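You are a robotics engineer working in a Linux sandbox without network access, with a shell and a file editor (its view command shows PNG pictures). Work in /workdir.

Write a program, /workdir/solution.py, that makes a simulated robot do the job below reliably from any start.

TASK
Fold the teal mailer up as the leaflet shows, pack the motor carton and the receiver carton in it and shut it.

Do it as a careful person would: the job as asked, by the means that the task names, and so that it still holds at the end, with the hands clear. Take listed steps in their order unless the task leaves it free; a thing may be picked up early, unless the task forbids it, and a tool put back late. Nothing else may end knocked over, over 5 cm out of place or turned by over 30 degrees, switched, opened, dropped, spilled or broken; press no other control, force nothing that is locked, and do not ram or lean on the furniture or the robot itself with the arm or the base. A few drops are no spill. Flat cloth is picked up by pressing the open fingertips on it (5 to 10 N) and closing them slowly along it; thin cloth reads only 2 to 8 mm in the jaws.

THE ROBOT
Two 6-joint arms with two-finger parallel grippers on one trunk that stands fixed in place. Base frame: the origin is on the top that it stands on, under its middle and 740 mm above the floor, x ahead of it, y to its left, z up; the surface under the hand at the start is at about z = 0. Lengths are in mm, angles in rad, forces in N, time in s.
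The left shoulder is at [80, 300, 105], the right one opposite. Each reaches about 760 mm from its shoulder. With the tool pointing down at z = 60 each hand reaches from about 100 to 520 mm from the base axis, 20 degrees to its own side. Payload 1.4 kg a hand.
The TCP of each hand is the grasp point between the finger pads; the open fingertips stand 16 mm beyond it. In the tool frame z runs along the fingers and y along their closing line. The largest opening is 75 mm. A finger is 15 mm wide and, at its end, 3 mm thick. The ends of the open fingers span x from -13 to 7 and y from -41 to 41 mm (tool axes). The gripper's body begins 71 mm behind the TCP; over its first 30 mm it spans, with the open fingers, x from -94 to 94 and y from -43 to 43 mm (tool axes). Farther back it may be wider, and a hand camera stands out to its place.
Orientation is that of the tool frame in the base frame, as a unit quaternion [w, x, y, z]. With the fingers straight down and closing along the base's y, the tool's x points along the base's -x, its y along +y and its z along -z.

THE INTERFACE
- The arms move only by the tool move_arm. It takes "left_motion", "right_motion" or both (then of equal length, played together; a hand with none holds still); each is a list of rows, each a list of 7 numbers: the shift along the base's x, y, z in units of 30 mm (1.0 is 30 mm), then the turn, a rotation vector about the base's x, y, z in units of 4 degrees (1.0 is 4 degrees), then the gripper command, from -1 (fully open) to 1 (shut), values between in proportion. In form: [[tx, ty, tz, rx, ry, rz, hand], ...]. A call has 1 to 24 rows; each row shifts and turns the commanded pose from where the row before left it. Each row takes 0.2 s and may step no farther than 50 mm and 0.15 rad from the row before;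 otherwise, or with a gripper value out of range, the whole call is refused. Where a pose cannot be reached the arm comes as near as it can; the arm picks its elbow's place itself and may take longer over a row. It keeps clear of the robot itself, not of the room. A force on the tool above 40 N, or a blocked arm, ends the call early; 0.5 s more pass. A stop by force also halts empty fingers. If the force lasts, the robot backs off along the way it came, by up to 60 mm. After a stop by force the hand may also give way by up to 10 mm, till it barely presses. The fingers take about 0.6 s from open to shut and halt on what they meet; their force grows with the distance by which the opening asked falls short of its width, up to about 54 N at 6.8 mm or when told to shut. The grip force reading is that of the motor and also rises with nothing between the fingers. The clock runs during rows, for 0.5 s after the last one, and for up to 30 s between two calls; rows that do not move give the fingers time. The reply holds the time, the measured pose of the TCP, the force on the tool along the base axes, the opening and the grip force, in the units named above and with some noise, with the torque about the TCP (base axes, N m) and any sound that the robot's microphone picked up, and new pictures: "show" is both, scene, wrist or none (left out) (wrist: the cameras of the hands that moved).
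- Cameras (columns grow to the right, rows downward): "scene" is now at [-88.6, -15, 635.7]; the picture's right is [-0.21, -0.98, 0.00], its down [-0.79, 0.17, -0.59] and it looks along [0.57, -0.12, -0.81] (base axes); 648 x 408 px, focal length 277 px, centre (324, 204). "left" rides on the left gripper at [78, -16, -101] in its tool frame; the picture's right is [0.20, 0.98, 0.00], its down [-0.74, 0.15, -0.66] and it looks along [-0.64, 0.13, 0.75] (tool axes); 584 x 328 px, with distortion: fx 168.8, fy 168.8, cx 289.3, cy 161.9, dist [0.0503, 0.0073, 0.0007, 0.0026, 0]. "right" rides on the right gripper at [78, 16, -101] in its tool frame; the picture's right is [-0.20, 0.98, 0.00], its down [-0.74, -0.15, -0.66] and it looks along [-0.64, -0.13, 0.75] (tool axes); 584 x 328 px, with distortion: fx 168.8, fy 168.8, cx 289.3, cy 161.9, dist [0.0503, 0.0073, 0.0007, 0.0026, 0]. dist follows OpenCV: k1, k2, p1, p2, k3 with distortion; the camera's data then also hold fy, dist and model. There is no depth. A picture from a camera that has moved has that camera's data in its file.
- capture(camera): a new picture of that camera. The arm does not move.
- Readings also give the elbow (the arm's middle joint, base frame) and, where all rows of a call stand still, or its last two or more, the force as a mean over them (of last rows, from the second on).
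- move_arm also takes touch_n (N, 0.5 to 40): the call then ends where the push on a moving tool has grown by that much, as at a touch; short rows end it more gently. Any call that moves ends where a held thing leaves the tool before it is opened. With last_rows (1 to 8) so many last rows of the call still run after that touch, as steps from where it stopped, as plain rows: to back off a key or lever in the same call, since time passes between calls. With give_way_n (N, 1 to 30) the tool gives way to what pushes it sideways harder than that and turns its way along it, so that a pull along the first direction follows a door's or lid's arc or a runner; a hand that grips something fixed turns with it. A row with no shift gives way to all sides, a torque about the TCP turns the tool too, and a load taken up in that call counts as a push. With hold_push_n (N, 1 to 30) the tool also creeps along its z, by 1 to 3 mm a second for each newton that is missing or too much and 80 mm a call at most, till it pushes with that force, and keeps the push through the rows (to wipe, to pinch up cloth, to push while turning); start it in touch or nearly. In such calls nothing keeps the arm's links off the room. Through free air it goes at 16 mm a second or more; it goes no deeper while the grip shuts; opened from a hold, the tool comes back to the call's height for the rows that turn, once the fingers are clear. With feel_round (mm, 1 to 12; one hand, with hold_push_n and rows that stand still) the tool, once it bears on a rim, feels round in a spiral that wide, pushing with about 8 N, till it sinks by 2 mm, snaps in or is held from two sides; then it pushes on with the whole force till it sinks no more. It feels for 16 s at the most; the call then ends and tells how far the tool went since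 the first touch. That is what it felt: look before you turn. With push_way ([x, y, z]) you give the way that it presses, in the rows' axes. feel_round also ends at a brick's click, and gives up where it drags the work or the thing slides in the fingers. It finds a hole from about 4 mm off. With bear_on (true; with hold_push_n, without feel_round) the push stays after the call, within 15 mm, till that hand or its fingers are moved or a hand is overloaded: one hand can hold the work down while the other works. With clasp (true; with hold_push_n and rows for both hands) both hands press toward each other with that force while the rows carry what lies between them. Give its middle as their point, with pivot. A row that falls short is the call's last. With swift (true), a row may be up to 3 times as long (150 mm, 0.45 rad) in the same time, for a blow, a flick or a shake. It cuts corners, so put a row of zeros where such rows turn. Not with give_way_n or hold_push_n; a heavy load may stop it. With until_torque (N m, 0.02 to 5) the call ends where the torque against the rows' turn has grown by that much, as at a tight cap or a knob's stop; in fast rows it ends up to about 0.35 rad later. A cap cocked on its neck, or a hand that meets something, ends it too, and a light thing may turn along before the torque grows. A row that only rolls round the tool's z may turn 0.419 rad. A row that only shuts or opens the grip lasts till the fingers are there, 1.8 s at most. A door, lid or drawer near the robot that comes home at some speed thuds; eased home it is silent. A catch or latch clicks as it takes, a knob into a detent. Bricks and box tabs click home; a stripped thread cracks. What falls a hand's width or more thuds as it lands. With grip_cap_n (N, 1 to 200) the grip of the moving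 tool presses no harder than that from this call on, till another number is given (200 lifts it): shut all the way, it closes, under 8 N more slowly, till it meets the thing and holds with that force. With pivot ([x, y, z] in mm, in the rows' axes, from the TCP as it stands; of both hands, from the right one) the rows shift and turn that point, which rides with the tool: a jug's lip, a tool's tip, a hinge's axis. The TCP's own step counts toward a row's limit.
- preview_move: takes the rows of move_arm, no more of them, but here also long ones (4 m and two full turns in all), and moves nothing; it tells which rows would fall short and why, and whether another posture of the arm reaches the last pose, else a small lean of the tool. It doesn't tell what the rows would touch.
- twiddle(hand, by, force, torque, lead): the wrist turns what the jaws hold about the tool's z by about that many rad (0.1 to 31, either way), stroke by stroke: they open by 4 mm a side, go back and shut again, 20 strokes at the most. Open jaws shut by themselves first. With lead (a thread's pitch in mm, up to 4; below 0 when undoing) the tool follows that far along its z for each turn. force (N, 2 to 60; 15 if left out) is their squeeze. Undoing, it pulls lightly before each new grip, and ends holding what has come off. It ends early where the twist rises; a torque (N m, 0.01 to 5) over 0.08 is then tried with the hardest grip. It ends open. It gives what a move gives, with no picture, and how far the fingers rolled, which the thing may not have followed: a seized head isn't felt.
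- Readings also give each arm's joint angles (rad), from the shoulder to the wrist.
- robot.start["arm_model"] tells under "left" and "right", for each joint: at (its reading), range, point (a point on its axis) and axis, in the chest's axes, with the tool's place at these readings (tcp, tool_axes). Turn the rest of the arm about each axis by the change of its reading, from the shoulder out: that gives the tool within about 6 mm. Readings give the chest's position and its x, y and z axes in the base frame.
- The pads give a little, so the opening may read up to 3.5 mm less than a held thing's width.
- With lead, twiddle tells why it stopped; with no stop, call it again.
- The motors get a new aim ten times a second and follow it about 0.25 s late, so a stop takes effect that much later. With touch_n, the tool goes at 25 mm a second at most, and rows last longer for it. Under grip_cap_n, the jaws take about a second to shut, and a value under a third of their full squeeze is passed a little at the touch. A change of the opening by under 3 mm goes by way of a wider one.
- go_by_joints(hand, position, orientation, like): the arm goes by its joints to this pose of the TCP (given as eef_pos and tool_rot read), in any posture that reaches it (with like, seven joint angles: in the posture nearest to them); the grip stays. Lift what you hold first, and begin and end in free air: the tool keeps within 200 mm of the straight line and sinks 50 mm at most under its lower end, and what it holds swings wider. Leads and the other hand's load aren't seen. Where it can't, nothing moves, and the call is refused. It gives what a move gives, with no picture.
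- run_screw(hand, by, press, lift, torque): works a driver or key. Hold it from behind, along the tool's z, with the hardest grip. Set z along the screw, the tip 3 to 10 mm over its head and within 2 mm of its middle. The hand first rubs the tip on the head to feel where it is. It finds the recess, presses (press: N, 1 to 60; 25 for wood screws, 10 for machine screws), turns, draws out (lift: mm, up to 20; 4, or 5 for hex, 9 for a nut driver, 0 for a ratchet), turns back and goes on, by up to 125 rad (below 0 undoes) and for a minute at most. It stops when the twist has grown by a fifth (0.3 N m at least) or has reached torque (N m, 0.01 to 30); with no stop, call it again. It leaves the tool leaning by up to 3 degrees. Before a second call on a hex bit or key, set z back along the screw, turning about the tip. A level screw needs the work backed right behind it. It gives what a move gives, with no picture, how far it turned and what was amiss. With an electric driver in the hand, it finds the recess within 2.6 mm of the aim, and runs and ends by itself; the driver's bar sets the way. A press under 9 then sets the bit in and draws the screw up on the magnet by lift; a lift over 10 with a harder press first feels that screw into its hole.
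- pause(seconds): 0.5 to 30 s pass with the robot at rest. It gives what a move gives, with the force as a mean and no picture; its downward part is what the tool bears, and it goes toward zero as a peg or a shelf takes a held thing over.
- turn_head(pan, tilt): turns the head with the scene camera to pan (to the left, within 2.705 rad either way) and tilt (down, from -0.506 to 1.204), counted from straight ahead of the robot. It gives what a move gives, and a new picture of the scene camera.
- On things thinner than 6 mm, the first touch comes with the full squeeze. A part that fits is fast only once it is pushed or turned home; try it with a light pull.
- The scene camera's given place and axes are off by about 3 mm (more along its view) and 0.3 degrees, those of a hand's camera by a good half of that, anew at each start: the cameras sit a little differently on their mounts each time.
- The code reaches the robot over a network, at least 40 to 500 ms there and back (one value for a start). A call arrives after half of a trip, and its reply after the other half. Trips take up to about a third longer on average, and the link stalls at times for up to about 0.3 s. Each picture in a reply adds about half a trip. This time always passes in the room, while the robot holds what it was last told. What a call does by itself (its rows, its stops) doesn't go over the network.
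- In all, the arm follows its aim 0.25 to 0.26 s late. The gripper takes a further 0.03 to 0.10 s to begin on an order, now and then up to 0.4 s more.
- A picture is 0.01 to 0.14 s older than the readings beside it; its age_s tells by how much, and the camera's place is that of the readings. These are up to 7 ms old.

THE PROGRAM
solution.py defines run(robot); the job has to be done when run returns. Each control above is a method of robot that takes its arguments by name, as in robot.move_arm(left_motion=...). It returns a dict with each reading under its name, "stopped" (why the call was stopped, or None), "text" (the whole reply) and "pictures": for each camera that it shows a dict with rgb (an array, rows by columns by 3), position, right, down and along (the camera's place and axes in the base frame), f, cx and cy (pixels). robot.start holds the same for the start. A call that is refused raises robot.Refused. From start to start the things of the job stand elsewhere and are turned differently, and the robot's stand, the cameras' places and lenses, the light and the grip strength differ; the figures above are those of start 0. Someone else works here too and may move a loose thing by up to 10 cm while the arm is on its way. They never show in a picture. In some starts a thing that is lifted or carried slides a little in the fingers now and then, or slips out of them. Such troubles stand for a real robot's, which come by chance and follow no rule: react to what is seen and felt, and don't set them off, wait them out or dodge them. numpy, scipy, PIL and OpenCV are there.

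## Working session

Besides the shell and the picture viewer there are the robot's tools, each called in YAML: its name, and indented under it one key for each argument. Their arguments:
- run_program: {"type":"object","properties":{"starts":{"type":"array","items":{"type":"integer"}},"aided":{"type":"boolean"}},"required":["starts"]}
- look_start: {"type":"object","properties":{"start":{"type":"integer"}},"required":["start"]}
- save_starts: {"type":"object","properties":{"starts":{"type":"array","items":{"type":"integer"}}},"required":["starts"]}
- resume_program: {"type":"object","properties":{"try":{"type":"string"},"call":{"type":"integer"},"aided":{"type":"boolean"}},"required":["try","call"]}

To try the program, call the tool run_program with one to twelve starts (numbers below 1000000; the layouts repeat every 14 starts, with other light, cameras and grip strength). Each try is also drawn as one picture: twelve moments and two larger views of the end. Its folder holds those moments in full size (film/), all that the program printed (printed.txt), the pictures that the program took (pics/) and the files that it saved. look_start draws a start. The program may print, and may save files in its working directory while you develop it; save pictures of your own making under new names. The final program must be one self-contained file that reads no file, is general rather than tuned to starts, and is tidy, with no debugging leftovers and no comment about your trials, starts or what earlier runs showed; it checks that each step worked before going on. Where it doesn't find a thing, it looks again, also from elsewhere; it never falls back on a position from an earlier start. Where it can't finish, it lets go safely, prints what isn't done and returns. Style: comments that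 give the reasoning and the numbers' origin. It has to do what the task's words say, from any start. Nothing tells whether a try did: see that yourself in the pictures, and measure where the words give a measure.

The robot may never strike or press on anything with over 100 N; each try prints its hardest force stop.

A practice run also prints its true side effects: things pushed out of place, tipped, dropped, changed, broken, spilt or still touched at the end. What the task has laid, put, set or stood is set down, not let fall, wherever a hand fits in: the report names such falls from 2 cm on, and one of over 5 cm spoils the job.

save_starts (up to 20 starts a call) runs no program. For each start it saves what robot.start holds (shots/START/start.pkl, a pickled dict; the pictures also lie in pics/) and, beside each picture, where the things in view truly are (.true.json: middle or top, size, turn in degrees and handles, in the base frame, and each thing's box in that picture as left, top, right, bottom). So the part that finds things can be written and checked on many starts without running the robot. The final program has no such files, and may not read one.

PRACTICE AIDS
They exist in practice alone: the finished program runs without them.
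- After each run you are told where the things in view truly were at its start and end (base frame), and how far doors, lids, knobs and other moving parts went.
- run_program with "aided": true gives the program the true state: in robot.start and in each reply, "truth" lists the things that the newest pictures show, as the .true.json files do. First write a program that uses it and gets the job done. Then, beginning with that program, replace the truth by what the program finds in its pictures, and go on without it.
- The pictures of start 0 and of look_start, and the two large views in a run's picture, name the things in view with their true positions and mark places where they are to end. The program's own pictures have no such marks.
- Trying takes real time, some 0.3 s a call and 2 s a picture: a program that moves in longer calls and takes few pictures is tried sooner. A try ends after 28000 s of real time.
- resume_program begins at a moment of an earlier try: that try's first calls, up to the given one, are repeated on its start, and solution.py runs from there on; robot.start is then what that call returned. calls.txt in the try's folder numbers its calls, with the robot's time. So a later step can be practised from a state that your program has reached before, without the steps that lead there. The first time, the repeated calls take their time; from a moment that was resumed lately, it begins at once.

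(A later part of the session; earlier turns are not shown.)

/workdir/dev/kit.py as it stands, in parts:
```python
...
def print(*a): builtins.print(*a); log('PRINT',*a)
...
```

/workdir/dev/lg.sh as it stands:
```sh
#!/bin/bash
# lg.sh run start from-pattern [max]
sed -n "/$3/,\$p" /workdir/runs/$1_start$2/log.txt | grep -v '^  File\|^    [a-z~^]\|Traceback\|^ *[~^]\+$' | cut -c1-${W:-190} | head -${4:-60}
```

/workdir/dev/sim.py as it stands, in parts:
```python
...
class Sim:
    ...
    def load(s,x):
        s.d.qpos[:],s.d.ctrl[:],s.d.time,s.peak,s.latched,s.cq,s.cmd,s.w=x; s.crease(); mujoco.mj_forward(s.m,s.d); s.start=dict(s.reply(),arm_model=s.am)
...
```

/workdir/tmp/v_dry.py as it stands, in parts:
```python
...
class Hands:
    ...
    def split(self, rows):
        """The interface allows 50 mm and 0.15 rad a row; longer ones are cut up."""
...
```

```bash
cd /workdir; cat src/c_eyes.py src/d_job.py src/e_cartons.py src/g_run.py
```

```text
CARTONS = {"motor": Carton("motor", (62, 44, 20)), "receiver": Carton("receiver", (70, 46, 17))}
# How far the cameras' mounts (mm, degrees) and the arms (see Arm.corrected) may be off.
ERRORS = {("scene", k): sd for k, sd in enumerate([3, 3, 7, 0.3, 0.3, 0.3])}
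ERRORS.update({(h, k): sd for h in HANDS for k, sd in enumerate([1.7, 1.7, 2, 0.17, 0.17, 0.17])})
ERRORS.update({(h, "arm", k): sd for h in HANDS for k, sd in enumerate([0.6, 0.5, 0.8, 2.5, 2.5, 3, 2, 4, 2, 0.4, 1])})
# The angles that each kind of crease can have, in the order of how much of the blank it turns.
TRAVEL = {"back": (-12, 160), "lid": (-30, 110), "outer": (0, 110), "front": (0, 170), "tuck": (-20, 130),
          "wing": (-20, 170), "top": (0, 100), "inner": (0, 100), "ear": (-45, 170)}


class Eyes:
    """Keeps track of the mailer and finds the cartons."""

    def __init__(self, hands):
        self.hands, self.mailer = hands, Mailer()
        self.state = dict.fromkeys(["x", "y", "yaw", "pitch", *self.mailer.panels, *ERRORS], 0.0)
        self.locked = set()     # creases that can no longer turn

    def __getitem__(self, name):
        return self.state[name]

    def place(self):
        return np.array([self["x"], self["y"], wrap(self["yaw"])])

    def capture(self, camera, plan=False):
        reply = self.hands.take(self.hands.robot.capture(camera=camera))
        return View(camera, reply["pictures"][camera], self.hands, plan)

    def find_blank(self):
        """Looks for the flat blank all over the bench. Gives the view, or None."""
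        view, state = self.capture("scene"), {**self.state, "x": 220, "y": -40}
        view.prepare(self.mailer, state, margin=12)
        state = search(view, self.mailer, state, range(0, 360, 6), 240)
        state, _, fits = polish([view], self.mailer, state, dict(x=50, y=50, yaw=20), (8, 5, 3, 3))
        if fits[0] < 90:
            return None
        self.state = state
        return view

    def calibrate(self, views):
        """Fits all errors to pictures of the flat blank. Tells whether both arms' pictures fit."""
        for view in views:
            view.prepare(self.mailer, self.state)
        prior = {**self.state, **dict.fromkeys(ERRORS, 0.0)}
        state, _, fits = polish(views, self.mailer, self.state, {"x": 15, "y": 15, "yaw": 1.5, **ERRORS},
                                (30, 20, 14, 10, 6, 4, 3, 3), prior)
        if min(sum(n > 40 for n, view in zip(fits, views) if view.name == h) for h in HANDS) < 6:
            return False
        self.state = state
        for h in HANDS:
            self.hands.correct(h, arm_errors(state, h))
        return True

    def look(self, *hands):
        """Brings the mailer's state up to date from the scene camera and these hands' cameras."""
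        self.follow([self.capture(camera) for camera in ("scene", *hands)])

    def follow(self, views):
        """An angle keeps its value unless another one explains clearly more of the pictures."""
        state, mailer = self.state, self.mailer
        creases = [(name, travel) for kind, travel in TRAVEL.items() for name in mailer.panels
                   if name.split()[-1] == kind and name not in self.locked]
        for view in views:
            view.prepare(mailer, state)
        for turns, reach in ((range(-32, 33, 4), 130), (range(-4, 5, 2), 16)):
            state = search(views[0], mailer, state, turns, reach)
            state = polish(views[:1], mailer, state, dict(x=5, y=5, yaw=3), (4, 3))[0]
            for name, travel in creases:
                changed, gain = scan(views, mailer, state, [{}] + [{name: a} for a in range(*travel, 5)])
                if gain > 200 * len(views):
                    state = changed
        doubt = {"x": 5, "y": 5, "yaw": 3, **{name: 4 for name, _ in creases}}
        state, self.doubt, fits = polish(views, mailer, state, doubt, (6, 4, 3, 3))
        if sum(fits) < 35:
            raise Setback("the mailer is not in sight")
        self.state = state

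    def find_carton(self, name, camera):
        """The carton's state from a new picture, or None."""
        carton, view = CARTONS[name], self.capture(camera, plan=True)
        state = {**self.state, "z": 0}
        view.prepare(carton, state)
        # The floor's wood has the motor carton's colour; rows that show much of it are off the bench.
        floor = np.flatnonzero(view.coloured.sum(1) > 90)
        view.coloured[:floor.max(initial=-3) + 3] = 0
        _, _, stats, middles = cv2.connectedComponentsWithStats(view.coloured)
        centre, axes = view.pose
        best = 0.45 * carton.size[0] * carton.size[1], None
        for area, middle in zip(stats[:, cv2.CC_STAT_AREA], middles):
            if 150 < area < 2000:
                ray = axes @ np.r_[(middle - view.middle) / view.f, 1]
                x, y, _ = centre + ray * (carton.size[2] / 2 - centre[2]) / ray[2]
                found = search(view, carton, {**state, "x": x, "y": y}, range(0, 180, 12), 20)
                found, _, fits = polish([view], carton, found, dict(x=10, y=10, yaw=15), (3, 2, 2))
                merit = view.agreement(carton, carton.corners(found))
                if merit > best[0] and fits[0] >= 18:
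                    best = merit, found
        return best[1]

    def check_carton(self, name, state, h):
        """The carton's state as the hand's camera sees it, or None if it is not about there."""
        carton, view = CARTONS[name], self.capture(h)
        view.prepare(carton, state)
        found, _, fits = polish([view], carton, state, dict(x=8, y=8, yaw=8), (14, 8, 4, 3))
        return found if fits[0] >= 16 and view.agreement(carton, carton.corners(found)) > 500 else None

    def shows_inside(self, name, camera):
        """Whether a good part of the carton is seen through the tray's opening."""
        view = self.capture(camera, plan=True)
        view.prepare(CARTONS[name], self.state)
        rim = np.array([Frame(self.place(), "left").point((u, v, 61)) for u, v in ((47, 75), (-47, 75), (-47, -75), (47, -75))])
        opening = cv2.fillConvexPoly(0 * view.coloured, view.pixels((rim - view.pose[0]) @ view.pose[1]).astype(np.int32), 1)
        return (opening & view.coloured).sum() > 150


# --------------------------------------------------------------------------- getting about

# Places of the mailer are (x, y, yaw). At HOME the lid points away from the robot.
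HOME = (235, -20, 0)
WALL = 430              # y of the room's wall beside the left arm, at its nearest
# Postures, as (tip, (cam, roll, pitch)) in a Frame. Those for the calibration pictures are like
# those of the work and differ enough to tell the joints' offsets apart.
PARKED = ((-20, 235, 110), (150, 20, 10))
SURVEY = [((260, 80, 50), (120, 50, 10)), ((190, 90, 50), (180, 60, -10)), ((270, 80, 80), (160, 60, 40)),
          ((300, 210, 140), (110, -30, 50)), ((230, 170, 80), (80, -30, 50)), ((230, 140, 50), (90, 40, 30)),
          ((235, 90, 80), (70, -10, 20)), ((230, 210, 110), (120, -10, -10)), ((255, 100, 50), (160, 0, 30)),
          ((255, 110, 50), (230, 20, 0))]
LOOKOUTS = [(215, 240), (215, 360), (390, 315), (330, 155)]


class Worker:
    """What all parts of the job share."""

    def __init__(self, robot):
        self.hands = Hands(robot)
        self.eyes = Eyes(self.hands)
        self.calibrated = False
        self.holding = None     # (hand, frame, angle) while a hand holds the front wall
        self.rolled = set()     # sides whose inner wall is no longer flat

    def until(self, what, done, attempt, tries=3):
        """Makes attempts, each told its number, until `done` says so."""
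        for n in range(tries + 1):
            try:
                if done():
                    return
                if n < tries:
                    attempt(n)
            except Setback as trouble:
                print(f"{what}: {trouble}")
                self.withdraw()
                if self.calibrated:
                    self.look_round()
        raise GiveUp(what)

    def withdraw(self):
        """Lets go of whatever is held, a carton after lowering it, and backs both hands out."""
        H, self.holding = self.hands, None
        for h in HANDS:
            if np.linalg.norm(H.tip(h) - self.parked(h).tip) < 15 and H.width(h) < 5:
                continue
            moves = []
            if H.width(h) > max(35, H.goal[h].width + 3):
                moves += [lambda: self.lower(h, H.goal[h].tip * [1, 1, 0] + 6 * UP)]
            moves += [lambda: H.go({h: Way(width=min(OPEN, H.width(h) + 14), force=(0, 0, 0))}, rest=2),
                      lambda: H.go({h: Way(H.goal[h].tip - 50 * H.goal[h].R[:, 2] + [5, 0, 0])}, step=15),
                      lambda: H.go({h: Way(np.maximum(H.goal[h].tip, [190, -999, 90]))}, step=15),
                      lambda: H.go({h: Way(H.goal[h].tip + [0, SIGN[h] * max(0, 170 - SIGN[h] * H.goal[h].tip[1]), 0])}, step=20),
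                      lambda: H.go({h: self.route(h, self.parked(h))}, step=25)]
            for move in moves:
                try:
                    move()
                except Setback as trouble:
                    print(f"withdrawing the {h} hand: {trouble}")

    def lower(self, h, tip):
        """Goes down toward a place until what is held bears on something. Tells whether it got there."""
        H = self.hands
        while H.goal[h].tip[2] > tip[2] + 0.1 and H.tip(h)[2] < H.goal[h].tip[2] + 6:
            H.go({h: Way(np.r_[tip[:2], max(tip[2], H.goal[h].tip[2] - 14)])}, step=7)
        H.go({h: Way(force=(0, 0, -3))}, rest=1)
        return H.tip(h)[2] < tip[2] + 6

    def frame(self, h, spin=0):
        return Frame(self.eyes.place() + [0, 0, spin], h)

    def look(self, expected=(), hands=HANDS):
        """Looks at the mailer. What the pictures cannot tell is taken to be as expected. A hand
        that holds the mailer is too near and too bent by its load to see it well."""
        self.eyes.state.update(expected)
        self.eyes.look(*[h for h in hands if not self.holding or h != self.holding[0]])

    def look_round(self):
        for n in range(len(LOOKOUTS)):
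            try:
                return self.look()
            except Setback:
                self.look_out(n)
        raise GiveUp("finding the mailer")

    def look_out(self, n):
        """Takes the arms to one of several postures that hide and show different parts of the bench."""
        H, (x, y) = self.hands, LOOKOUTS[n % len(LOOKOUTS)]
        H.go({h: self.route(h, Frame((0, -25, 0), h).way((x, y, 125), (180, 10, 0), 0)) for h in HANDS}, rest=1)

    def parked(self, h):
        return Frame(HOME, h).way(*PARKED, 0)

    def park(self, *hands):
        self.hands.go({h: self.parked(h) for h in hands or HANDS}, rest=1)

    def room(self, h, ways):
        """The least gap (mm) that the arm leaves to the post, its own column and the room's wall on
        these way points. A degree short of a joint's limit counts as 4 mm."""
        arm, q = self.hands.arm[h], self.hands.joints(h)
        post, least = np.vstack([points for points, _ in POST.values()]), np.inf
        for way in ways:
            q, miss = arm.solve(way.tip - TIP * way.R[:, 2], way.R, q)
            parts = body(arm, q, way.width)
            gaps = [4 * np.degrees(min((q - arm.limits[:, 0]).min(), (arm.limits[:, 1] - q).min())) - 10 * miss]
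            for name, (points, radius) in parts.items():
                gaps += [WALL - points[:, 1].max() - radius, cdist(points, post).min() - radius - POST["post"][1]]
                if name not in ("column", "upper arm", "elbow", "forearm"):
                    gaps += [cdist(points, parts[own][0]).min() - radius - parts[own][1] for own in ("column", "upper arm")]
            least = min(least, *gaps)
        return least

    def route(self, h, way):
        """The straight way to a pose or else the narrowest swing on which the hand's camera passes
        the arm's foot. A wide swing goes beyond the bench's edge."""
        H, tried = self.hands, []
        enough = min(20, self.room(h, [H.goal[h]]))
        for ways in [H.line_to(h, way)] + [H.arc_to(h, way, wide) for wide in (0, 205, 225, 245)]:
            tried.append((self.room(h, ways), len(tried), ways))
            if tried[-1][0] >= enough:
                break
        return max(tried)[2]

    def calibrate(self, attempt):
        """The joint readings are off by degrees. Both hands look at the flat blank from several
        postures, and all errors are fitted to those pictures and the scene's together."""
        H, eyes, views = self.hands, self.eyes, []
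        if not eyes.find_blank():
            self.look_out(attempt + 2)
            if not eyes.find_blank():
                raise Setback("the mailer is not in sight")
        before = eyes.place()
        for place, pose in SURVEY:
            H.go({h: Frame((0, 0, 0), h).way(place, pose, 0) for h in HANDS}, rest=1, show="wrist")
            views += [View(h, H.reading["pictures"][h], H) for h in HANDS]
        self.park()
        views.append(eyes.find_blank())
        if not views[-1] or np.abs(wrap(eyes.place() - before)).max() > 2.5:
            raise Setback("the mailer has moved")
        self.calibrated = eyes.calibrate(views)

    def wake(self):
        H = self.hands
        H.go({h: self.route(h, self.parked(h)) for h in HANDS})
        H.take(H.robot.turn_head(pan=0, tilt=1.2))
        self.until("calibrating the arms", lambda: self.calibrated, self.calibrate)


# --------------------------------------------------------------------------- the cartons

# Where each hand keeps a carton out of the way of the folding, with the bearing of its camera.
SHELF = {"left": ((250, 288), 230), "right": ((240, -385), 95)}
# In the tray a carton lies lengthwise from front to back, this far from the middle, which leaves a
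# finger's room on either side. The hand leans back so that its wide side clears the upright lid.
BERTH = {"motor": -29, "receiver": 29}
PACKING_PITCH = 32


class Packer(Worker):
    def find(self, name):
        for n in range(len(LOOKOUTS) + 1):
            if n:
                self.look_out(n - 1)
            for camera in ("scene", "left" if name == "receiver" else "right") if n else ("scene",):
                carton = self.eyes.find_carton(name, camera)
                if carton:
                    return carton
        raise Setback(f"the {name} carton is not in sight")

    def on_carton(self, place, cam, pitch, height, width):
        """The fingertips 6 mm above the middle of a carton's underside."""
        return Way([place[0], place[1], height + 6], attitude(cam, 0, pitch), width)

    def roomiest(self, h, place, cams, pitches, width):
        """Of these ways to come down on a place, the one with the most room: room, cam, pitch."""
        options = []
        for cam in cams:
            for pitch in pitches:
                above, low = (self.on_carton(place, cam, pitch, z, width) for z in (60, 0))
                room = self.room(h, self.hands.arc_to(h, above, 245) + [low])
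                options.append((min(room, 50) - 0.05 * abs(pitch - 10), cam, pitch))
        return max(options)

    def slide_out(self, h, name, carton):
        """Where the open hand has no room, the shut fingertips press on the carton and slide it
        toward the open bench."""
        H, start = self.hands, np.array([carton["x"], carton["y"]])
        way = unit([240, 170 * SIGN[h]] - start)
        room, cam, pitch = self.roomiest(h, start, range(0, 360, 20), (-40, -25, -10, 0), 0)
        top = CARTONS[name].size[2]
        at = lambda d, z, force=(0, 0, 0): Way([*(start + d * way), top + z], attitude(cam, 0, pitch), 0, force)
        H.go({h: self.route(h, at(0, 45))})
        H.go({h: [at(0, 8), at(0, 0, (0, 0, -5))]}, step=10, rest=1)
        H.go({h: [at(5, 0, (*(2 * way), -5)), at(120, 0, (*(2 * way), -5)), at(120, 0), at(120, 50)]}, step=10)

    def pick(self, h, name, carton, cam, pitch):
        """Grips a carton across its short side and lifts it just off the bench."""
        H, place = self.hands, (carton["x"], carton["y"])
        H.go({h: self.route(h, self.on_carton(place, cam, pitch, 50, OPEN))}, rest=1)
        seen = self.eyes.check_carton(name, carton, h)
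        if not seen:
            raise Setback(f"the {name} carton has moved")
        place, cam = (seen["x"], seen["y"]), cam + wrap(seen["yaw"] - carton["yaw"])
        H.go({h: [self.on_carton(place, cam, pitch, z, OPEN) for z in (28, 0)]}, step=14, rest=1)
        if H.tip(h)[2] > 13:
            raise Setback(f"a finger has come down on the {name} carton")
        H.go({h: Way(width=CARTONS[name].size[1] - 7)}, rest=3)
        H.go({h: Way(H.goal[h].tip + 14 * UP)}, step=10)
        self.check_grip(h, name)

    def check_grip(self, h, name):
        if abs(self.hands.width(h) - CARTONS[name].size[1] + 1) > 3.5:
            raise Setback(f"the {name} carton is not in the grip")

    def set_down(self, h, name, way):
        """Lowers the carton until it bears on what is under it, lets go and rises."""
        H = self.hands
        if not self.lower(h, way.tip):
            raise Setback(f"the {name} carton has come down on something")
        H.go({h: Way(width=CARTONS[name].size[1] + 8, force=(0, 0, 0))}, rest=2)
        H.go({h: [Way(way.tip + 25 * UP), Way(way.tip + 65 * UP - 30 * way.R[:, 2])]}, step=20)

    def shelve(self, h, name, carton):
        """Moves a carton to where it is out of the way and easy to take."""
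        H, place = self.hands, (carton["x"], carton["y"])
        room, cam, pitch = self.roomiest(h, place, carton["yaw"] + np.array([0, 180]), (0, 10, 20), OPEN)
        if room < 20 or np.hypot(*place) < 230 and place[0] < 140:
            self.slide_out(h, name, carton)
        else:
            self.pick(h, name, carton, cam, pitch)
            H.go({h: self.route(h, self.on_carton(*SHELF[h], pitch, 14, H.goal[h].width))}, step=22)
            self.check_grip(h, name)
            self.set_down(h, name, self.on_carton(*SHELF[h], pitch, 0, None))
        H.go({h: self.route(h, self.parked(h))})

    def clear_bench(self):
        """The turning blank and the low hands need the bench from y = -300 to 230."""
        for name in CARTONS:
            carton = {}

            def aside():
                carton.update(self.find(name))
                return carton["y"] > 268 and carton["x"] > 180 or carton["y"] < -345

            self.until(f"moving the {name} carton aside", aside, lambda n: self.shelve(self.nearer(carton), name, carton), 5)
        self.hands.go({h: self.route(h, self.parked(h)) for h in HANDS})

    def nearer(self, carton):
        return "left" if carton["y"] > self.eyes["y"] else "right"

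    def pack(self, name):
        H, carton = self.hands, self.find(name)
        h = self.nearer(carton)
        (shelf, cam), side = SHELF[h], SIGN[h]
        askew = wrap(2 * (carton["yaw"] - cam)) / 2
        if abs(askew) > 20 or np.hypot(carton["x"] - shelf[0], carton["y"] - shelf[1]) > 45:
            return self.shelve(h, name, carton)
        self.pick(h, name, carton, cam + askew, PACKING_PITCH)

        def at(u, v, z, pitch=PACKING_PITCH):
            twist = side * np.interp(abs(v), [100, 135], [0, 18])       # keeps the wide side off the lid's wing
            return self.on_carton(self.frame("left").point((u, v, 0)), self.eyes["yaw"] + 180 + twist, pitch, z, H.goal[h].width)

        # The carton travels low and rises only beside the tray, whose walls are 64 mm high.
        H.go({h: H.line_to(h, at(-18, 138 * side, 14))}, step=22, rest=1)
        self.check_grip(h, name)
        self.look(hands=())
        H.go({h: [at(-14, 128 * side, 72), at(-10, 60 * side, 72), at(-4, BERTH[name], 72)]}, step=22, rest=1)
        self.check_grip(h, name)
        self.set_down(h, name, at(2, BERTH[name], CARD))
        H.go({h: at(-45, 100 * side, 90, 15)})
        self.park()
        self.look()

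    def pack_all(self):
        for name in CARTONS:
            self.until(f"packing the {name} carton", lambda: self.eyes.shows_inside(name, "scene"), lambda n: self.pack(name), 6)


def run(robot):
    job = Folder(robot)
    steps = [("get ready", job.wake), ("clear the bench", job.clear_bench), ("fold the tray", job.fold_tray),
             ("pack the cartons", job.pack_all), ("shut the mailer", job.close_lid)]
    for n, (_, step) in enumerate(steps):
        try:
            step()
        except (GiveUp, robot.Refused) as trouble:
            job.withdraw()
            print(f"Stopped at {trouble}. Not done: {', '.join(name for name, _ in steps[n:])}.")
            return
    print("The mailer is folded, packed and shut.")
```

```bash
cd /workdir; cat dev/kit.py | head -170; cat dev/n1.py; cat dev/n5.py
```

```text
import inspect, pickle, time, os, traceback, builtins
np.set_printoptions(precision=1,suppress=True,linewidth=200)
LOG=[None]; VERB=[1]; CK={}
def log(*a):
    if LOG[0] is None: LOG[0]=open('log.txt','w')
    builtins.print(*a,file=LOG[0],flush=True)
def print(*a): builtins.print(*a); log('PRINT',*a)
def short(n):
    n=n[12:]
    for a,b in(('inner wall','inner'),('outer wall','outer'),('wall top','top'),('lid wing','wing'),('tuck flap','tuck'),(' wall','')): n=n.replace(a,b)
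    return n
class Spy:
    def __init__(s,robot): s.r=robot; s.start=robot.start; s.Refused=robot.Refused; s.n=0; s.truth={}; s.t0=time.time(); s.all=dict(robot.start); s.note(robot.start)
    def note(s,r):
        for t in r.get('truth',[]): s.truth[t['name']]=dict(t,n=s.n)
    def __getattr__(s,k):
        f=getattr(s.r,k)
        def g(**a):
            r=f(**a); s.n+=1; s.note(r); s.t=r.get('t',s.t); s.all={**s.all,**r}
            ex=[l for l in r['text'].split('\n') if l and not any(k in l.split(':')[0] for k in('left_','right_','chest','head pan','allow a turn','pictures','taken','truth','so far')) and not l.startswith('t:')]
            if ex: log(f'  #{s.n} TEXT',[l[:260] for l in ex])
            if r.get('pictures'): pickle.dump(dict(r={k:v for k,v in s.all.items() if k!='arm_model'},truth=s.truth,n=s.n),open(f'look{s.n:03d}.pkl','wb'),protocol=4)
            return r
        return g
    def place(s):
        m=s.truth.get('teal mailer'); return np.array([*m['centre'][:2],wrap(m['yaw']+90)]) if m else np.zeros(3)
    def angles(s,back=0): return {short(n):t['now'] for n,t in sorted(s.truth.items()) if 'now' in t and n.startswith('teal') and t['n']>=s.n-back}
def after(cls,name,fn):
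    old=getattr(cls,name)
    def new(s,*a,**k):
        r=old(s,*a,**k); fn(s,r,*a,**k); return r
    setattr(cls,name,new)
def before(cls,name,fn):
    old=getattr(cls,name)
    def new(s,*a,**k):
        fn(s,*a,**k); return old(s,*a,**k)
    setattr(cls,name,new)
def unreach(s,h,goal,miss,q):
    if getattr(s,'un',None)!=(s.robot.n,h): log('  UNREACH',h,goal.tip,round(miss,1),np.round(q,2).tolist())
    s.un=(s.robot.n,h)
before(Hands,'out_of_reach',unreach)
def elbow(s,rows,options):
    if 'left' in rows[0]:
        a=s.arm['left']; q=s.joints('left'); ey=0
        for r in rows[::2]:
            g=r['left'][1]; q=a.solve(g.tip-TIP*g.R[:,2],g.R,q)[0]; ey=max(ey,a.chain(q)[2][2][1])
        if ey>350: log('  ELBOW',round(ey))
before(Hands,'send',elbow)
def went(s,r,moves,*a,**k):
    if VERB[0]>1:
        for h in moves:
            f=Frame(JOB[0].eyes.place(),h); t=s.tip(h)
            log(f" #{s.robot.n} t{s.reading['t']:.0f}",h[0],f.local(t),'err',f.axes.T@(t-s.goal[h].tip),'F',(f.axes.T@s.force(h)).round(),'w',s.width(h))
after(Hands,'go',went)
PEEK=set()
def peek(s,r,moves,*a,**k):
    f=[f for f in inspect.stack()[2:5] if f.function not in('new','go')][0]
    if f.function in PEEK and k.get('rest'):
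        R=s.robot; R.capture(camera='scene'); A=R.angles(); old=s.__dict__.setdefault('old',{}); ch={n:a for n,a in A.items() if abs(a-old.get(n,0))>3}; old.update(ch); h=list(moves)[-1]; F=Frame(R.place()+JOB[0].eyes.state['d0'],h)
        log(f"   peek#{R.n} {f.function}:{f.lineno}",R.place(),R.truth['teal mailer']['tilt'],h[0],F.local(s.tip(h)).round(),'F',(F.axes.T@s.force(h)).round(),'w',s.width(h),' '.join(f'{sh(n)}={a:.0f}' for n,a in ch.items()))
after(Hands,'go',peek)
FINE=set()
def fine(old):
    def go(s,moves,step=35,rest=0,**k):
        f=inspect.stack()[1]
        if f.function in FINE and len(moves)==1:
            (h,w),=moves.items(); w=w if isinstance(w,list) else [w]; R=s.robot
            for i in range(0,len(w),2):
                old(s,{h:w[i:i+2]},step,0,**k); R.capture(camera='scene'); A=R.angles(); o=s.__dict__.setdefault('old',{}); ch={n:a for n,a in A.items() if abs(a-o.get(n,0))>2}; o.update(ch); F=Frame(R.place()+JOB[0].eyes.state['d0'],h)
                log(f"   fine#{R.n} {f.function}:{f.lineno}",R.place(),h[0],F.local(s.tip(h)).round(),'goal',F.local(s.goal[h].tip).round(),'w',s.width(h),' '.join(f'{sh(n)}={a:.0f}' for n,a in ch.items()))
        else: old(s,moves,step=step,rest=rest,**k)
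    return go
Hands.go=fine(Hands.go)
HELP=[False]
def sh(n): return n.replace('left ','L').replace('right ','R').replace('front ear','fe').replace('back ear','be')
def told(s,r,*a,**k):
    R=s.hands.robot; A=R.angles(len(a)); old=s.__dict__.setdefault('old',{}); d=s.place()-R.place(); d[2]=wrap(d[2]); d=d-s.state.get('d0',0)
    ch={n:a for n,a in A.items() if n in s.state and (abs(a-old.get(n,(0,0))[0])>3 or abs(s[n]-a-old.get(n,(0,0))[1])>3)}; old.update({n:(a,s[n]-a) for n,a in ch.items()})
    fr=[f.function for f in inspect.stack()[2:6] if f.function not in('look','new','<lambda>')][0]
    log(f"#{R.n} t{R.t:.0f} {fr}",R.place().round(),'err',d,'tilt',R.truth.get('teal mailer',{}).get('tilt'),' '.join(f"{sh(n)}={a:.0f}({s[n]-a:+.0f})" for n,a in ch.items()))
    s.__dict__.setdefault('hist',{})[R.n]=(s.__dict__.get('prior'),dict(s.state),set(s.locked),len(a)+1,fr); pickle.dump((s.hands.robot.start['arm_model'],s.hist),open('states.pkl','wb'))
    if 'd0' in s.state and A:
        bad={n:a for n,a in A.items() if n in s.state and n not in s.locked and abs(s[n]-a)>(20 if n.split()[-1] in('ear','top','inner') else 10 if n.split()[-1] in('wing','tuck','outer') else 6)}
        if np.hypot(*d[:2])>4 or abs(d[2])>3: bad.update(zip(('x','y','yaw'),R.place()+s.state['d0']))
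        if bad: log('   OVERRIDE' if HELP[0] else '   WRONG',*map(sh,bad)); HELP[0] and s.state.update(bad)
def prior(s,*a): s.prior=dict(s.state)
before(Eyes,'look',prior)
after(Eyes,'find_blank',told)
after(Eyes,'look',told)
def cal(s,r,views):
    told(s,r); d=s.place()-s.hands.robot.place(); d[2]=0; s.state['d0']=d; log('CAL',r,*[arm_errors(s.state,h) for h in HANDS],*[np.array([s[c,k] for k in range(6)]) for c in('scene',)+HANDS])
after(Eyes,'calibrate',cal)
def cart(s,r,name,*a):
    R=s.hands.robot; t=R.truth.get(name+' carton')
    log(f'#{R.n} t{R.t:.0f} CARTON',name,t and (t['centre'],t['yaw'],t['tilt']),a[-1], None if r is None or not t else np.array([r['x']-t['centre'][0],r['y']-t['centre'][1],wrap(2*(r['yaw']-t['yaw']))/2]))
after(Eyes,'find_carton',cart); after(Eyes,'check_carton',cart)
JOB=[None]
def keep(s,what,*a,**k):
    H=s.hands; R=H.robot; log(f'== #{R.n} t{H.reading["t"]:.0f} real {time.time()-R.t0:.0f}',what)
    g=lambda w:(w.tip,w.R,w.width,w.force)
    CK.setdefault(R.n,pickle.dumps(dict(command=H.command,heading=H.heading,goal={h:g(w) for h,w in H.goal.items()},truth=R.truth,
        reading={k:v for k,v in H.reading.items() if k!='pictures'},state=s.eyes.state,locked=s.eyes.locked,job={k:v for k,v in s.__dict__.items() if k not in('hands','eyes','holding')},holding=s.holding and (s.holding[0],(*s.holding[1].origin[:2],s.holding[1].yaw),s.holding[2]))))
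    pickle.dump(CK,open('ck.pkl','wb'))
before(Worker,'until',keep)
def locate(robot):
    import glob
    for p in sorted(glob.glob('/workdir/runs/*/ck.pkl'))[::-1]:
        try: K=pickle.load(open(p,'rb'))
        except Exception: continue
        for n,c in K.items():
            r=pickle.loads(c)['reading']
            if abs(r['t']-robot.start['t'])<1.5 and all(np.abs(np.array(r[k])-robot.start[k]).max()<1 for k in('left_eef_pos','right_eef_pos') if k in robot.start) and n>3 and p.split('/')[-2].split('_')[1] in STARTS.get(round(robot.start['t']),p): return p.split('/')[-2],n
STARTS={}
def begin(robot,cls,resume=None):
    R=Spy(robot); R.t=0
    if resume is None and robot.start.get('t',0)>1: resume=locate(robot); log('RESUME',resume,sorted(robot.start))
    if resume:
        CK.update({n:c for n,c in pickle.load(open(f'/workdir/runs/{resume[0]}/ck.pkl','rb')).items() if n<=resume[1]}); c=pickle.loads(CK[resume[1]])
        for k,v in c['reading'].items(): robot.start.setdefault(k,v)
        robot.start['arm_model']=c['reading']['arm_model']
    J=JOB[0]=cls(R); H=J.hands
    if resume:
        R.n=resume[1]; R.truth=c['truth']; H.command=c['command']; H.heading=c['heading']; H.goal={h:Way(*w) for h,w in c['goal'].items()}; J.eyes.state=c['state']; J.eyes.locked=c['locked']; J.__dict__.update(c['job']); k=c['holding']; J.holding=k and (k[0],Frame(k[1],k[0]),k[2])
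        for h in HANDS: H.arm[h]=H.model[h].corrected(arm_errors(c['state'],h))
    return J
def guarded(f):
    try: f()
    except Exception: log(traceback.format_exc()); builtins.print(traceback.format_exc()[-300:])
    log('END real',round(time.time()-JOB[0].hands.robot.t0))
def steps(J,first=0,last=5):
    def f():
        for step in (J.wake,J.clear_bench,J.fold_tray,J.pack_all,J.close_lid)[first:last]: step()
        builtins.print('DONE')
    guarded(f)
def run(robot):
    J=begin(robot,Folder); PEEK.update(('back_ear','right_back_wall','seat','set_down','lower','pack')); steps(J)
def run(robot):
    J=begin(robot,Folder); HELP[0]=True
    if J.eyes.locked:
        PEEK.update(('tuck_flap','wing','shut','pack','lower')); steps(J,3)
    else:
        FINE.add('back_ear'); guarded(lambda:(J.back_ear('right'),keep(J,'ear')))
```

```bash
cd /workdir; dev/lg.sh 070 3 'folding the tuck flap' 70; grep -c WRONG runs/070_start*/log.txt
```

```text
== #311 t615 real 1762 folding the tuck flap
#326 t653 tuck_flap [240.  -8.   0.] err [-0.7 -0.6  0.4] tilt 0 tuck=58(-0)
== #326 t653 real 1877 folding the left wing
#331 t662 hold_front [243. -29.   8.] err [-0.4  0.1  0.5] tilt 7 front=89(-5) Rwing=0(+5) tuck=58(+17)
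   WRONG lid tuck
#338 t681 wing [246. -31.   8.] err [-1.3 -0.   0.1] tilt 0 front=82(+1) Rwing=0(+2) tuck=56(+9)
== #338 t681 real 1981 folding the right wing
#343 t688 let_go [246. -32.   8.] err [-1.2 -1.3  0.8] tilt 0 Lwing=85(+1) tuck=56(+1)
#348 t698 hold_front [240. -16. -10.] err [-0.2 -1.4 -0. ] tilt 0 
#355 t716 wing [235. -14. -12.] err [-1.3 -1.6 -1. ] tilt 9 back=91(+5) front=91(-6) lid=2(-1) tuck=55(+45)
   WRONG tuck
#362 t735 wing [239. -12. -10.] err [ 1.4 -0.1  0.7] tilt 0 back=91(+0) front=82(-22) Lwing=85(+13)
   WRONG front Lwing
#367 t743 let_go [239. -12. -10.] err [-0.8  0.7  0.1] tilt 0 front=82(+0) Lwing=85(+1) Rwing=92(-0)
== #367 t743 real 2208 shutting the lid
#383 t776 shut [241. -11. -10.] err [-0.9 -0.5 -0.5] tilt 0 lid=44(+1) tuck=69(-0)
  #384 TEXT ["right hand out of reach, approached as far as the arm can: row 9 (row 9: the arm would meet the robot's body; short by 5.0 mm and 0.07 rad)"]
PRINT shutting the lid: a pose was out of reach
#392 t790 look_round [241. -11. -10.] err [-1.  -0.3 -0.3] tilt 0 Lwing=88(-2)
  #393 TEXT ["right hand out of reach, approached as far as the arm can: row 9 (row 9: the arm would meet the robot's body; short by 6.0 mm and 0.07 rad)"]
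PRINT shutting the lid: a pose was out of reach
#401 t804 look_round [241. -11. -10.] err [-0.7 -0.3 -0.3] tilt 0 
<run_path>.GiveUp: shutting the lid

END real 2339
runs/070_start0/log.txt:1
runs/070_start1/log.txt:4
runs/070_start10/log.txt:1
runs/070_start3/log.txt:5
runs/070_start4/log.txt:6
runs/070_start5/log.txt:3
runs/070_start7/log.txt:9
runs/070_start9/log.txt:0
```

```bash
cd /workdir; for s in 4 7; do echo "=== $s"; dev/lg.sh 070 $s 'folding the tuck flap' 50; done
```

```text
=== 4
== #303 t515 real 1466 folding the tuck flap
#318 t551 tuck_flap [250. -10.   9.] err [ 0.2 -0.2 -0.3] tilt 0 tuck=58(-0)
== #318 t551 real 1569 folding the left wing
#323 t559 hold_front [248. -33.   8.] err [-1.7  1.6  0. ] tilt 8 back=87(+1) front=90(+11) Rwing=0(+3)
   WRONG front
  ELBOW 353
  ELBOW 353
#330 t576 wing [252. -36.   6.] err [-0.2  0.6 -1.3] tilt 2 front=84(+18) Rwing=0(-4)
   WRONG front
#337 t593 wing [251. -36.   6.] err [-0.6  0.  -0.2] tilt 0 back=91(-2) front=82(+43)
   WRONG front
== #337 t593 real 1730 folding the right wing
#342 t600 let_go [251. -35.   7.] err [-1.   0.1  0.1] tilt 0 Lwing=87(+1) Rwing=0(+0)
   WRONG front
#347 t610 hold_front [241. -12.  -9.] err [ 1.9 25.3 -0.4] tilt 9 back=91(+2) front=91(+76) Linner=92(-2) Ltop=88(+2) Rwing=0(-5)
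   WRONG front x y yaw
PRINT folding the right wing: the mailer has not come along
  ELBOW 355
  ELBOW 360
  ELBOW 387
  ELBOW 377
#355 t620 look_round [235.  -5. -11.] err [0.6 0.5 0. ] tilt 0 front=91(+1) Rwing=0(+1)
  ELBOW 358
#360 t628 hold_front [251. -25. -11.] err [ 0.  -0.1 -0.4] tilt 0 back=91(-3) front=90(+5)
#367 t645 wing [229.  -3. -27.] err [-0.1 -0.4  0.1] tilt 0 front=90(+1) Rwing=2(-14)
   WRONG Rwing
  #371 TEXT ["right hand out of reach, approached as far as the arm can: row 10 (row 10: the arm would meet the robot's body; short by 11.0 mm and 0.0 rad)"]
PRINT folding the right wing: a pose was out of reach
  ELBOW 350
  ELBOW 355
  ELBOW 381
  ELBOW 378
  #378 TEXT ["right hand out of reach, approached as far as the arm can: row 1 (row 1: the arm would meet the robot's body; short by 15.0 mm and 0.017 rad)"]
PRINT withdrawing the right hand: a pose was out of reach
  #380 TEXT ["right hand out of reach, approached as far as the arm can: row 1 (row 1: the arm would meet the robot's body; short by 13.0 mm and 0.017 rad)"]
PRINT withdrawing the right hand: a pose was out of reach
#384 t675 look_round [225.  24. -46.] err [ 0.7 -0.1  0.1] tilt 0 Rwing=1(+0)
<run_path>.GiveUp: folding the right wing

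END real 1901
=== 7
== #310 t598 real 1642 folding the tuck flap
#325 t636 tuck_flap [237. -11.  -1.] err [-1.3 -0.4 -0.5] tilt 0 tuck=59(-0)
== #325 t636 real 1749 folding the left wing
#330 t645 hold_front [242. -37.   8.] err [-1.6  1.4 -0.8] tilt 8 back=88(-3) front=90(+19) lid=1(+10)
   WRONG front lid
#337 t663 wing [244. -38.   8.] err [-1.4  0.5 -0.6] tilt 8 back=89(+2) lid=-1(+2)
   WRONG front
== #337 t663 real 1849 folding the right wing
#342 t671 let_go [241. -38.   8.] err [-0.5 -0.4 -0.6] tilt 0 Lwing=87(-0)
   WRONG front
#347 t681 hold_front [241. -20. -10.] err [ 4.4 43.3 -1.7] tilt 10 front=91(+76) Rwing=0(-18) tuck=58(+48)
   WRONG front Rwing tuck x y yaw
PRINT folding the right wing: the mailer has not come along
  ELBOW 360
  ELBOW 352
#355 t692 look_round [236. -15. -11.] err [-0.8  0.8 -0.2] tilt 0 front=91(+10) Linner=95(-5) Ltop=84(+6) Rwing=0(+1)
   WRONG front
#360 t702 hold_front [240. -15.  -9.] err [ 4.3 41.  -1.4] tilt 8 front=91(+74)
   WRONG front x y yaw
PRINT folding the right wing: the mailer has not come along
  ELBOW 360
  ELBOW 352
#368 t714 look_round [237. -10. -10.] err [-0.9  0.  -0.8] tilt 0 front=90(+4)
#373 t723 hold_front [241. -16. -10.] err [ 8.2 37.9 -5.6] tilt 8 front=90(+74)
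   WRONG front x y yaw
PRINT folding the right wing: the mailer has not come along
  ELBOW 360
  ELBOW 352
#381 t734 look_round [238. -10. -10.] err [-0.9  0.5 -0.5] tilt 0 front=89(+12)
   WRONG front
<run_path>.GiveUp: folding the right wing

END real 2008
```

```bash
cd /workdir; for s in 0 1 5 9 10; do echo "=== $s"; W=150 dev/lg.sh 070 $s 'folding the tuck flap' 30 | grep -v '^==' ; done
```

```text
=== 0
#371 t677 tuck_flap [236. -12.   0.] err [ 0.1 -0.7 -0.5] tilt 0 tuck=59(+1)
#376 t686 hold_front [241. -34.   9.] err [-0.1 -0.  -0.7] tilt 6 Rwing=-1(+4)
  ELBOW 351
  ELBOW 351
#383 t702 wing [242. -36.   9.] err [-0.7 -0.5 -1.1] tilt 6 
#388 t710 let_go [241. -37.   9.] err [-0.2 -1.1  0.1] tilt 0 Lwing=86(-0)
#393 t718 hold_front [238. -20. -10.] err [ 0.7 -0.7 -0.8] tilt 5 back=88(-1) lid=-1(+3) Rwing=-0(+8)
#400 t736 wing [239. -17. -10.] err [ 0.6 -0.6 -0.3] tilt 1 back=91(-2) front=83(-0) Lwing=86(+3)
#405 t743 let_go [240. -16. -11.] err [-0.1 -0.2  0.2] tilt 0 Lwing=86(-0) Rwing=88(+2)
#421 t774 shut [242. -17. -11.] err [ 0.3 -0.  -0.8] tilt 0 front=89(+2) Lwing=89(-3) lid=92(-1) tuck=87(+3)
END real 2299
=== 1
#339 t621 tuck_flap [238. -11.  -1.] err [-0.6 -0.7  0.3] tilt 0 tuck=58(-0)
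#344 t629 hold_front [244. -37.   8.] err [-1.3 -0.  -0.6] tilt 5 back=87(-1)
#351 t646 wing [245. -38.   7.] err [-0.5 -0.6 -0.1] tilt 0 back=91(-3) front=83(-0) tuck=55(+0)
#356 t654 let_go [245. -38.   8.] err [-1.5 -0.8 -0.3] tilt 0 front=83(+9) Lwing=85(+0)
   WRONG front
#361 t662 hold_front [242. -22. -10.] err [-0.5 -1.1  0.5] tilt 4 back=91(+1) front=85(-2) Linner=95(-5) Ltop=84(+6) lid=-0(+0)
#368 t680 wing [244. -20.  -9.] err [-0.5 -1.5  0.2] tilt 1 front=82(+0) Lwing=85(+17) tuck=52(+1)
   WRONG Lwing
#373 t687 let_go [243. -19. -10.] err [-0.6 -0.8  0.2] tilt 0 Lwing=85(+10) Rwing=86(+3)
   WRONG Lwing
#389 t717 shut [248. -21. -10.] err [-0.1 -1.  -1.2] tilt 0 front=89(+1) Lwing=89(+6) lid=92(-1) Rwing=89(-0) tuck=88(+2)
END real 1988
=== 5
#323 t569 tuck_flap [239.  -9.   0.] err [-1.5  0.1  0.4] tilt 0 tuck=59(+0)
#328 t577 hold_front [243. -31.   8.] err [-1.1  1.  -0.1] tilt 4 
#335 t594 wing [243. -32.   9.] err [-2.4  0.4 -1.7] tilt 0 back=91(-5) front=83(+31) Rwing=-1(-3)
   WRONG front
#340 t601 let_go [243. -32.   9.] err [-2.2 -0.5 -0.9] tilt 0 front=83(+28) Lwing=86(+0) Rwing=-1(+0)
   WRONG front
#345 t610 hold_front [241. -15.  -9.] err [-0.2 -0.1 -0.2] tilt 3 front=85(-2) Linner=91(-1) Ltop=88(+2) Rwing=-1(+4) tuck=58(+50)
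   WRONG lid tuck
  #348 TEXT ['stopped in row 9 (right hand): the held thing left the tool; the commanded pose is now the measured one']
#353 t628 wing [242. -14. -10.] err [-0.8 -0.1  0.5] tilt 1 tuck=49(-1)
#358 t635 let_go [241. -14. -10.] err [-0.5 -0.3  0.1] tilt 0 Rwing=90(+2)
#374 t666 shut [248. -16. -10.] err [-0.6  0.3 -0.9] tilt 0 back=91(-1) front=89(+1) Lwing=89(-4) lid=92(-1) tuck=88(+2)
END real 1870
=== 9
#341 t614 tuck_flap [244. -12.   1.] err [-0.  -0.  -0.8] tilt 0 tuck=56(-0)
#346 t622 hold_front [243. -37.   9.] err [-0.8  1.4 -0.6] tilt 5 
  #349 TEXT ['stopped in row 10 (left hand): the held thing left the tool; the commanded pose is now the measured one']
#354 t640 wing [244. -39.   8.] err [ 0.2  1.  -0.1] tilt 0 front=82(+1) tuck=52(-1)
#359 t646 let_go [244. -39.   8.] err [ 0.1 -1.3  0. ] tilt 0 Lwing=88(+0)
#364 t654 hold_front [241. -21. -10.] err [ 0.  -1.4 -0.1] tilt 0 
#371 t672 wing [242. -20. -10.] err [ 0.7 -0.5  0.1] tilt 1 
#376 t678 let_go [242. -19. -10.] err [ 0.7  0.2 -0.1] tilt 0 Rwing=86(-0)
#392 t710 shut [247. -19. -10.] err [ 0.  -0.4 -0.6] tilt 0 front=89(+1) lid=92(-1) Rwing=89(-3) tuck=88(+2)
END real 2062
=== 10
#333 t585 tuck_flap [236. -12.   0.] err [ 0.4 -1.5 -0.6] tilt 0 tuck=60(+1)
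#338 t593 hold_front [240. -35.   9.] err [-0.3 -0.4 -0.6] tilt 7 back=85(+2) front=90(-5) lid=0(+0)
#345 t610 wing [244. -38.   7.] err [-1.1  0.1 -0.5] tilt 1 back=91(-2) front=82(+1) Rwing=-1(-4)
#350 t617 let_go [244. -38.   8.] err [-0.1 -2.   0. ] tilt 0 Lwing=85(+3) Rwing=-1(+1)
#355 t625 hold_front [242. -19. -10.] err [ 0.8 -0.9  0.1] tilt 0 
#362 t641 wing [243. -17. -10.] err [-0.  -1.   0.3] tilt 0 tuck=57(+2)
#367 t648 let_go [243. -17. -10.] err [-0.  -0.5  0. ] tilt 0 Rwing=84(+3)
#383 t677 shut [245. -17. -10.] err [ 0.5 -1.1 -1. ] tilt 0 front=89(+0) Lwing=89(-3) lid=92(-1) Rwing=89(-2) tuck=87(+3)
END real 2098
```

```bash
cd /workdir; sed -n 1,110p src/b_sight.py; ls runs/070_start3 runs/070_start3/film | head -40 | tr '\n' ' '
```

```text
# --------------------------------------------------------------------------- the things

# The blank as measured in rectified pictures, in the mailer's frame (u toward the lid, v to the
# side). Each panel: the panel it hangs on, a point of the crease, its axis, and the outline.
CARD = 3.0
PANELS = {
    "base": (None, (0, 0), None, [(49, 83), (-49, 83)]),
    "front": ("base", (-49, 0), (0, 1, 0), [(-49, 80), (-109.5, 80), (-109.5, 10.5), (-102, 7.4), (-99, 1)]),
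    "back": ("base", (49, 0), (0, -1, 0), [(110, 80), (49, 80)]),
    "lid": ("back", (110, 0), (0, -1, 0), [(203.5, 72.5), (110, 72.5)]),
    "tuck": ("lid", (203.5, 0), (0, -1, 0),
             [(259, 42), (257.5, 51), (253.5, 58.5), (247, 64), (238, 67), (203.5, 67.3)]),
}
EAR = [(52, 79.7), (107.3, 79.7), (106.5, 100.5), (91.5, 124.3), (57, 124.3), (52.5, 120)]
SIDE_PANELS = {
    "front ear": ("front", (0, 79.7), (1, 0, 0), [(-u, v) for u, v in EAR[::-1]]),
    "back ear": ("back", (0, 79.7), (1, 0, 0), EAR),
    "outer": ("base", (0, 83.3), (1, 0, 0), [(-49.8, 83), (49.8, 83), (49.8, 144.3), (-49.8, 144.3)]),
    "top": ("outer", (0, 144.3), (1, 0, 0), [(-45.8, 144.3), (45.8, 144.3), (45.8, 151), (-45.8, 151)]),
    "inner": ("top", (0, 151), (1, 0, 0), [(-45.8, 151), (45.8, 151), (42.8, 209.8), (-42.8, 209.8)]),
    "wing": ("lid", (0, 71.4), (1, 0, 0),
             [(113, 71.4), (197.5, 71.4), (179, 124), (154.3, 124), (146.6, 119.8), (132.6, 108.5),
              (125.3, 100.5), (118.6, 90.5), (115, 80.8)]),
}
CREASES = {name: (np.array([*point, CARD / 2]), np.array(axis))
           for name, (_, point, axis, _) in {**PANELS, **SIDE_PANELS}.items() if axis}


def fold(p, **angles):
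    """Where a point of the flat blank gets to when its creases turn, the nearest crease first."""
    for name, angle in angles.items():
        point, axis = CREASES[name.replace("_", " ")]
        p = point + turn_deg(axis, angle) @ (p - point)
    return p


def spin(**angles):
    """How a panel is turned by those creases."""
    R = np.eye(3)
    for name, angle in angles.items():
        R = turn_deg(CREASES[name.replace("_", " ")][1], angle) @ R
    return R


class Solid:
    """A thing with flat faces of one colour. Faces run anticlockwise as seen from outside."""

    def __init__(self, name, faces, corners):
        self.name, self.faces = name, faces
        samples = []
        for k, face in enumerate(faces):
            for i, j in zip(face, np.roll(face, -1)):
                count = max(1, int(np.linalg.norm(corners[i] - corners[j]) / 5))
                samples += [(k, i, j, (n + 0.5) / count) for n in range(count)]
        samples = np.array(samples)
        self.face, self.start, self.end = samples[:, :3].astype(int).T
        self.along = samples[:, 3:]

    def edge_points(self, corners, chosen):
        k = self.along[chosen]
        return corners[self.start[chosen]] * (1 - k) + corners[self.end[chosen]] * k


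class Mailer(Solid):
    """Its state is x, y, yaw, pitch (tipped forward) and each crease's angle."""

    def __init__(self):
        self.panels = {}
        for name, (parent, point, axis, half) in PANELS.items():
            self.panels[name] = (parent, point, axis, half + [(u, -v) for u, v in half[::-1]])
        for side, s in SIGN.items():
            for name, (parent, point, axis, outline) in SIDE_PANELS.items():
                self.panels[f"{side} {name}"] = (f"{side} {parent}" if parent in SIDE_PANELS else parent,
                                                 (0, s * point[1]), (s, 0, 0), [(u, s * v) for u, v in outline[::s]])
        self.flat = {name: np.array([(u, v, z) for z in (CARD, 0) for u, v in panel[3]], float)
                     for name, panel in self.panels.items()}
        faces, first = [], 0
        for corners in self.flat.values():
            n = len(corners) // 2
            faces += [first + np.arange(n), first + n + np.arange(n)[::-1]]
            first += 2 * n
        super().__init__("mailer", faces, np.vstack(list(self.flat.values())))

    def corners(self, state):
        tipped = turn_deg([0, -1, 0], state["pitch"])
        lift = 49 * abs(sind(state["pitch"]))
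        placed = {"base": (turn_deg(UP, state["yaw"]) @ tipped, np.array([state["x"], state["y"], lift]))}
        for name, (parent, point, axis, _) in self.panels.items():
            if parent:
                (R, t), point = placed[parent], np.array([*point, CARD / 2])
                turned = R @ turn_deg(axis, state[name])
                placed[name] = (turned, t + (R - turned) @ point)
        return np.vstack([self.flat[name] @ R.T + t for name, (R, t) in placed.items()])


class Carton(Solid):
    """Its state is x, y, yaw (of its long side) and z (of its underside)."""

    def __init__(self, name, size):
        self.size = np.array(size, float)
        self.local = np.array([(x, y, z) for z in (1, 0) for x, y in ((.5, .5), (-.5, .5), (-.5, -.5), (.5, -.5))])
        faces = [[0, 1, 2, 3]] + [[i, i + 4, (i + 1) % 4 + 4, (i + 1) % 4] for i in range(4)]
        super().__init__(name, [np.array(face) for face in faces], self.local * size)

    def corners(self, state):
        return (self.local * self.size) @ turn_deg(UP, state["yaw"]).T + [state["x"], state["y"], state["z"]]


runs/070_start3: calls.txt ck.pkl film film.png log.txt look002.pkl look003.pkl look004.pkl look005.pkl look006.pkl look007.pkl look008.pkl look009.pkl look010.pkl look011.pkl look012.pkl look013.pkl look015.pkl look016.pkl look017.pkl look020.pkl look027.pkl look029.pkl look032.pkl look039.pkl look044.pkl look049.pkl look051.pkl look052.pkl look053.pkl look061.pkl look062.pkl look070.pkl look071.pkl look072.pkl look079.pkl look080.pkl look081.pkl look101.pkl 
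```

```bash
cd /workdir; cat > dev/tr.py <<'E'
import sys,pickle,glob,numpy as np
np.set_printoptions(precision=0,suppress=True,linewidth=200)
run=sys.argv[1]
for s in sys.argv[2:]:
    s,n0=s.split(':'); last=None
    print('start',s)
    for p in sorted(glob.glob(f'/workdir/runs/{run}_start{s}/look*.pkl')):
        d=pickle.load(open(p,'rb'))
        if d['n']<int(n0) or 'scene' not in d['r']['pictures']: continue
        T=d['truth']; m=T['teal mailer']; yaw=np.radians(m['yaw']+90); c,sn=np.cos(yaw),np.sin(yaw)
        def loc(t):
            x,y=np.array(t['centre'][:2])-m['centre'][:2]; return f"({c*x+sn*y:.0f},{-sn*x+c*y:.0f},{t['centre'][2]:.0f},{(t['yaw']-m['yaw']+90)%180-90:.0f})"
        g=lambda k:[round(t['now']) for n,t in T.items() if n.endswith(k) and 'now' in t][:1]
        print(d['n'],'tilt',m['tilt'],'front',g('front wall'),'back',g('back wall'),'M',loc(T['motor carton']),'R',loc(T['receiver carton']))
E
python3 dev/tr.py 070 3:285 7:305 4:300
```

```text
start 3
285 tilt 0 front [90] back [89] M (-1,-29,13,88) R (-6,28,83,-90)
292 tilt 0 front [90] back [89] M (-1,-29,13,89) R (1,31,11,-89)
294 tilt 0 front [90] back [89] M (1,-44,13,89) R (3,29,12,-90)
298 tilt 0 front [90] back [89] M (2,-45,13,-90) R (2,28,12,-89)
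301 tilt 0 front [90] back [89] M (2,-45,13,-90) R (2,28,12,-89)
305 tilt 7 front [89] back [89] M (4,-49,20,84) R (9,24,19,84)
309 tilt 0 front [89] back [88] M (6,-49,13,85) R (10,24,12,85)
324 tilt 0 front [89] back [88] M (6,-49,13,84) R (11,24,12,85)
330 tilt 7 front [89] back [88] M (5,-46,20,-83) R (10,25,20,88)
337 tilt 0 front [82] back [91] M (6,-46,13,-83) R (10,25,12,87)
341 tilt 0 front [82] back [91] M (6,-46,13,-82) R (10,25,12,88)
347 tilt 0 front [82] back [91] M (6,-46,14,-83) R (11,25,12,87)
354 tilt 9 front [91] back [91] M (2,-47,21,-83) R (8,25,20,87)
361 tilt 0 front [82] back [91] M (3,-46,14,-83) R (9,25,12,87)
365 tilt 0 front [82] back [91] M (3,-46,13,-83) R (9,25,12,87)
381 tilt 0 front [82] back [91] M (3,-47,13,-83) R (10,25,12,87)
390 tilt 0 front [82] back [91] M (3,-47,13,-83) R (10,25,12,87)
399 tilt 0 front [82] back [91] M (3,-47,13,-83) R (10,25,12,87)
start 7
308 tilt 0 front [90] back [88] M (5,-36,13,85) R (-1,27,12,88)
323 tilt 0 front [90] back [88] M (3,-36,13,84) R (-3,27,12,87)
329 tilt 8 front [90] back [88] M (-0,-36,20,85) R (-2,32,19,-87)
336 tilt 8 front [90] back [89] M (-0,-36,20,85) R (-2,31,18,-88)
340 tilt 0 front [90] back [88] M (2,-37,13,85) R (0,30,12,-88)
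346 tilt 10 front [91] back [88] M (4,-46,23,77) R (6,27,21,85)
353 tilt 0 front [91] back [88] M (7,-46,13,77) R (9,26,12,86)
359 tilt 8 front [91] back [88] M (4,-45,21,85) R (9,26,20,83)
366 tilt 0 front [90] back [88] M (5,-46,13,86) R (10,25,12,83)
372 tilt 8 front [90] back [88] M (2,-47,20,83) R (9,25,19,84)
379 tilt 0 front [89] back [88] M (3,-48,13,82) R (11,24,12,83)
start 4
300 tilt 0 front [90] back [87] M (3,-33,13,-89) R (-1,31,12,-89)
303 tilt 0 front [90] back [87] M (3,-33,13,-89) R (-1,31,12,-89)
316 tilt 0 front [89] back [87] M (4,-33,13,-89) R (-0,30,12,-89)
322 tilt 8 front [90] back [87] M (1,-34,20,-89) R (-2,32,18,-87)
329 tilt 2 front [84] back [88] M (3,-33,15,-89) R (0,31,13,-87)
336 tilt 0 front [82] back [91] M (4,-34,13,-88) R (0,31,12,-87)
340 tilt 0 front [82] back [91] M (3,-34,13,-89) R (-0,30,12,-87)
346 tilt 9 front [91] back [91] M (0,-34,21,-89) R (-2,31,19,-87)
353 tilt 0 front [91] back [91] M (4,-35,13,-89) R (1,30,12,-87)
359 tilt 0 front [90] back [91] M (3,-35,13,-89) R (0,30,12,-87)
366 tilt 0 front [90] back [91] M (3,-35,13,-89) R (0,30,12,-87)
382 tilt 0 front [90] back [91] M (2,-35,13,-88) R (-2,31,12,-86)
```

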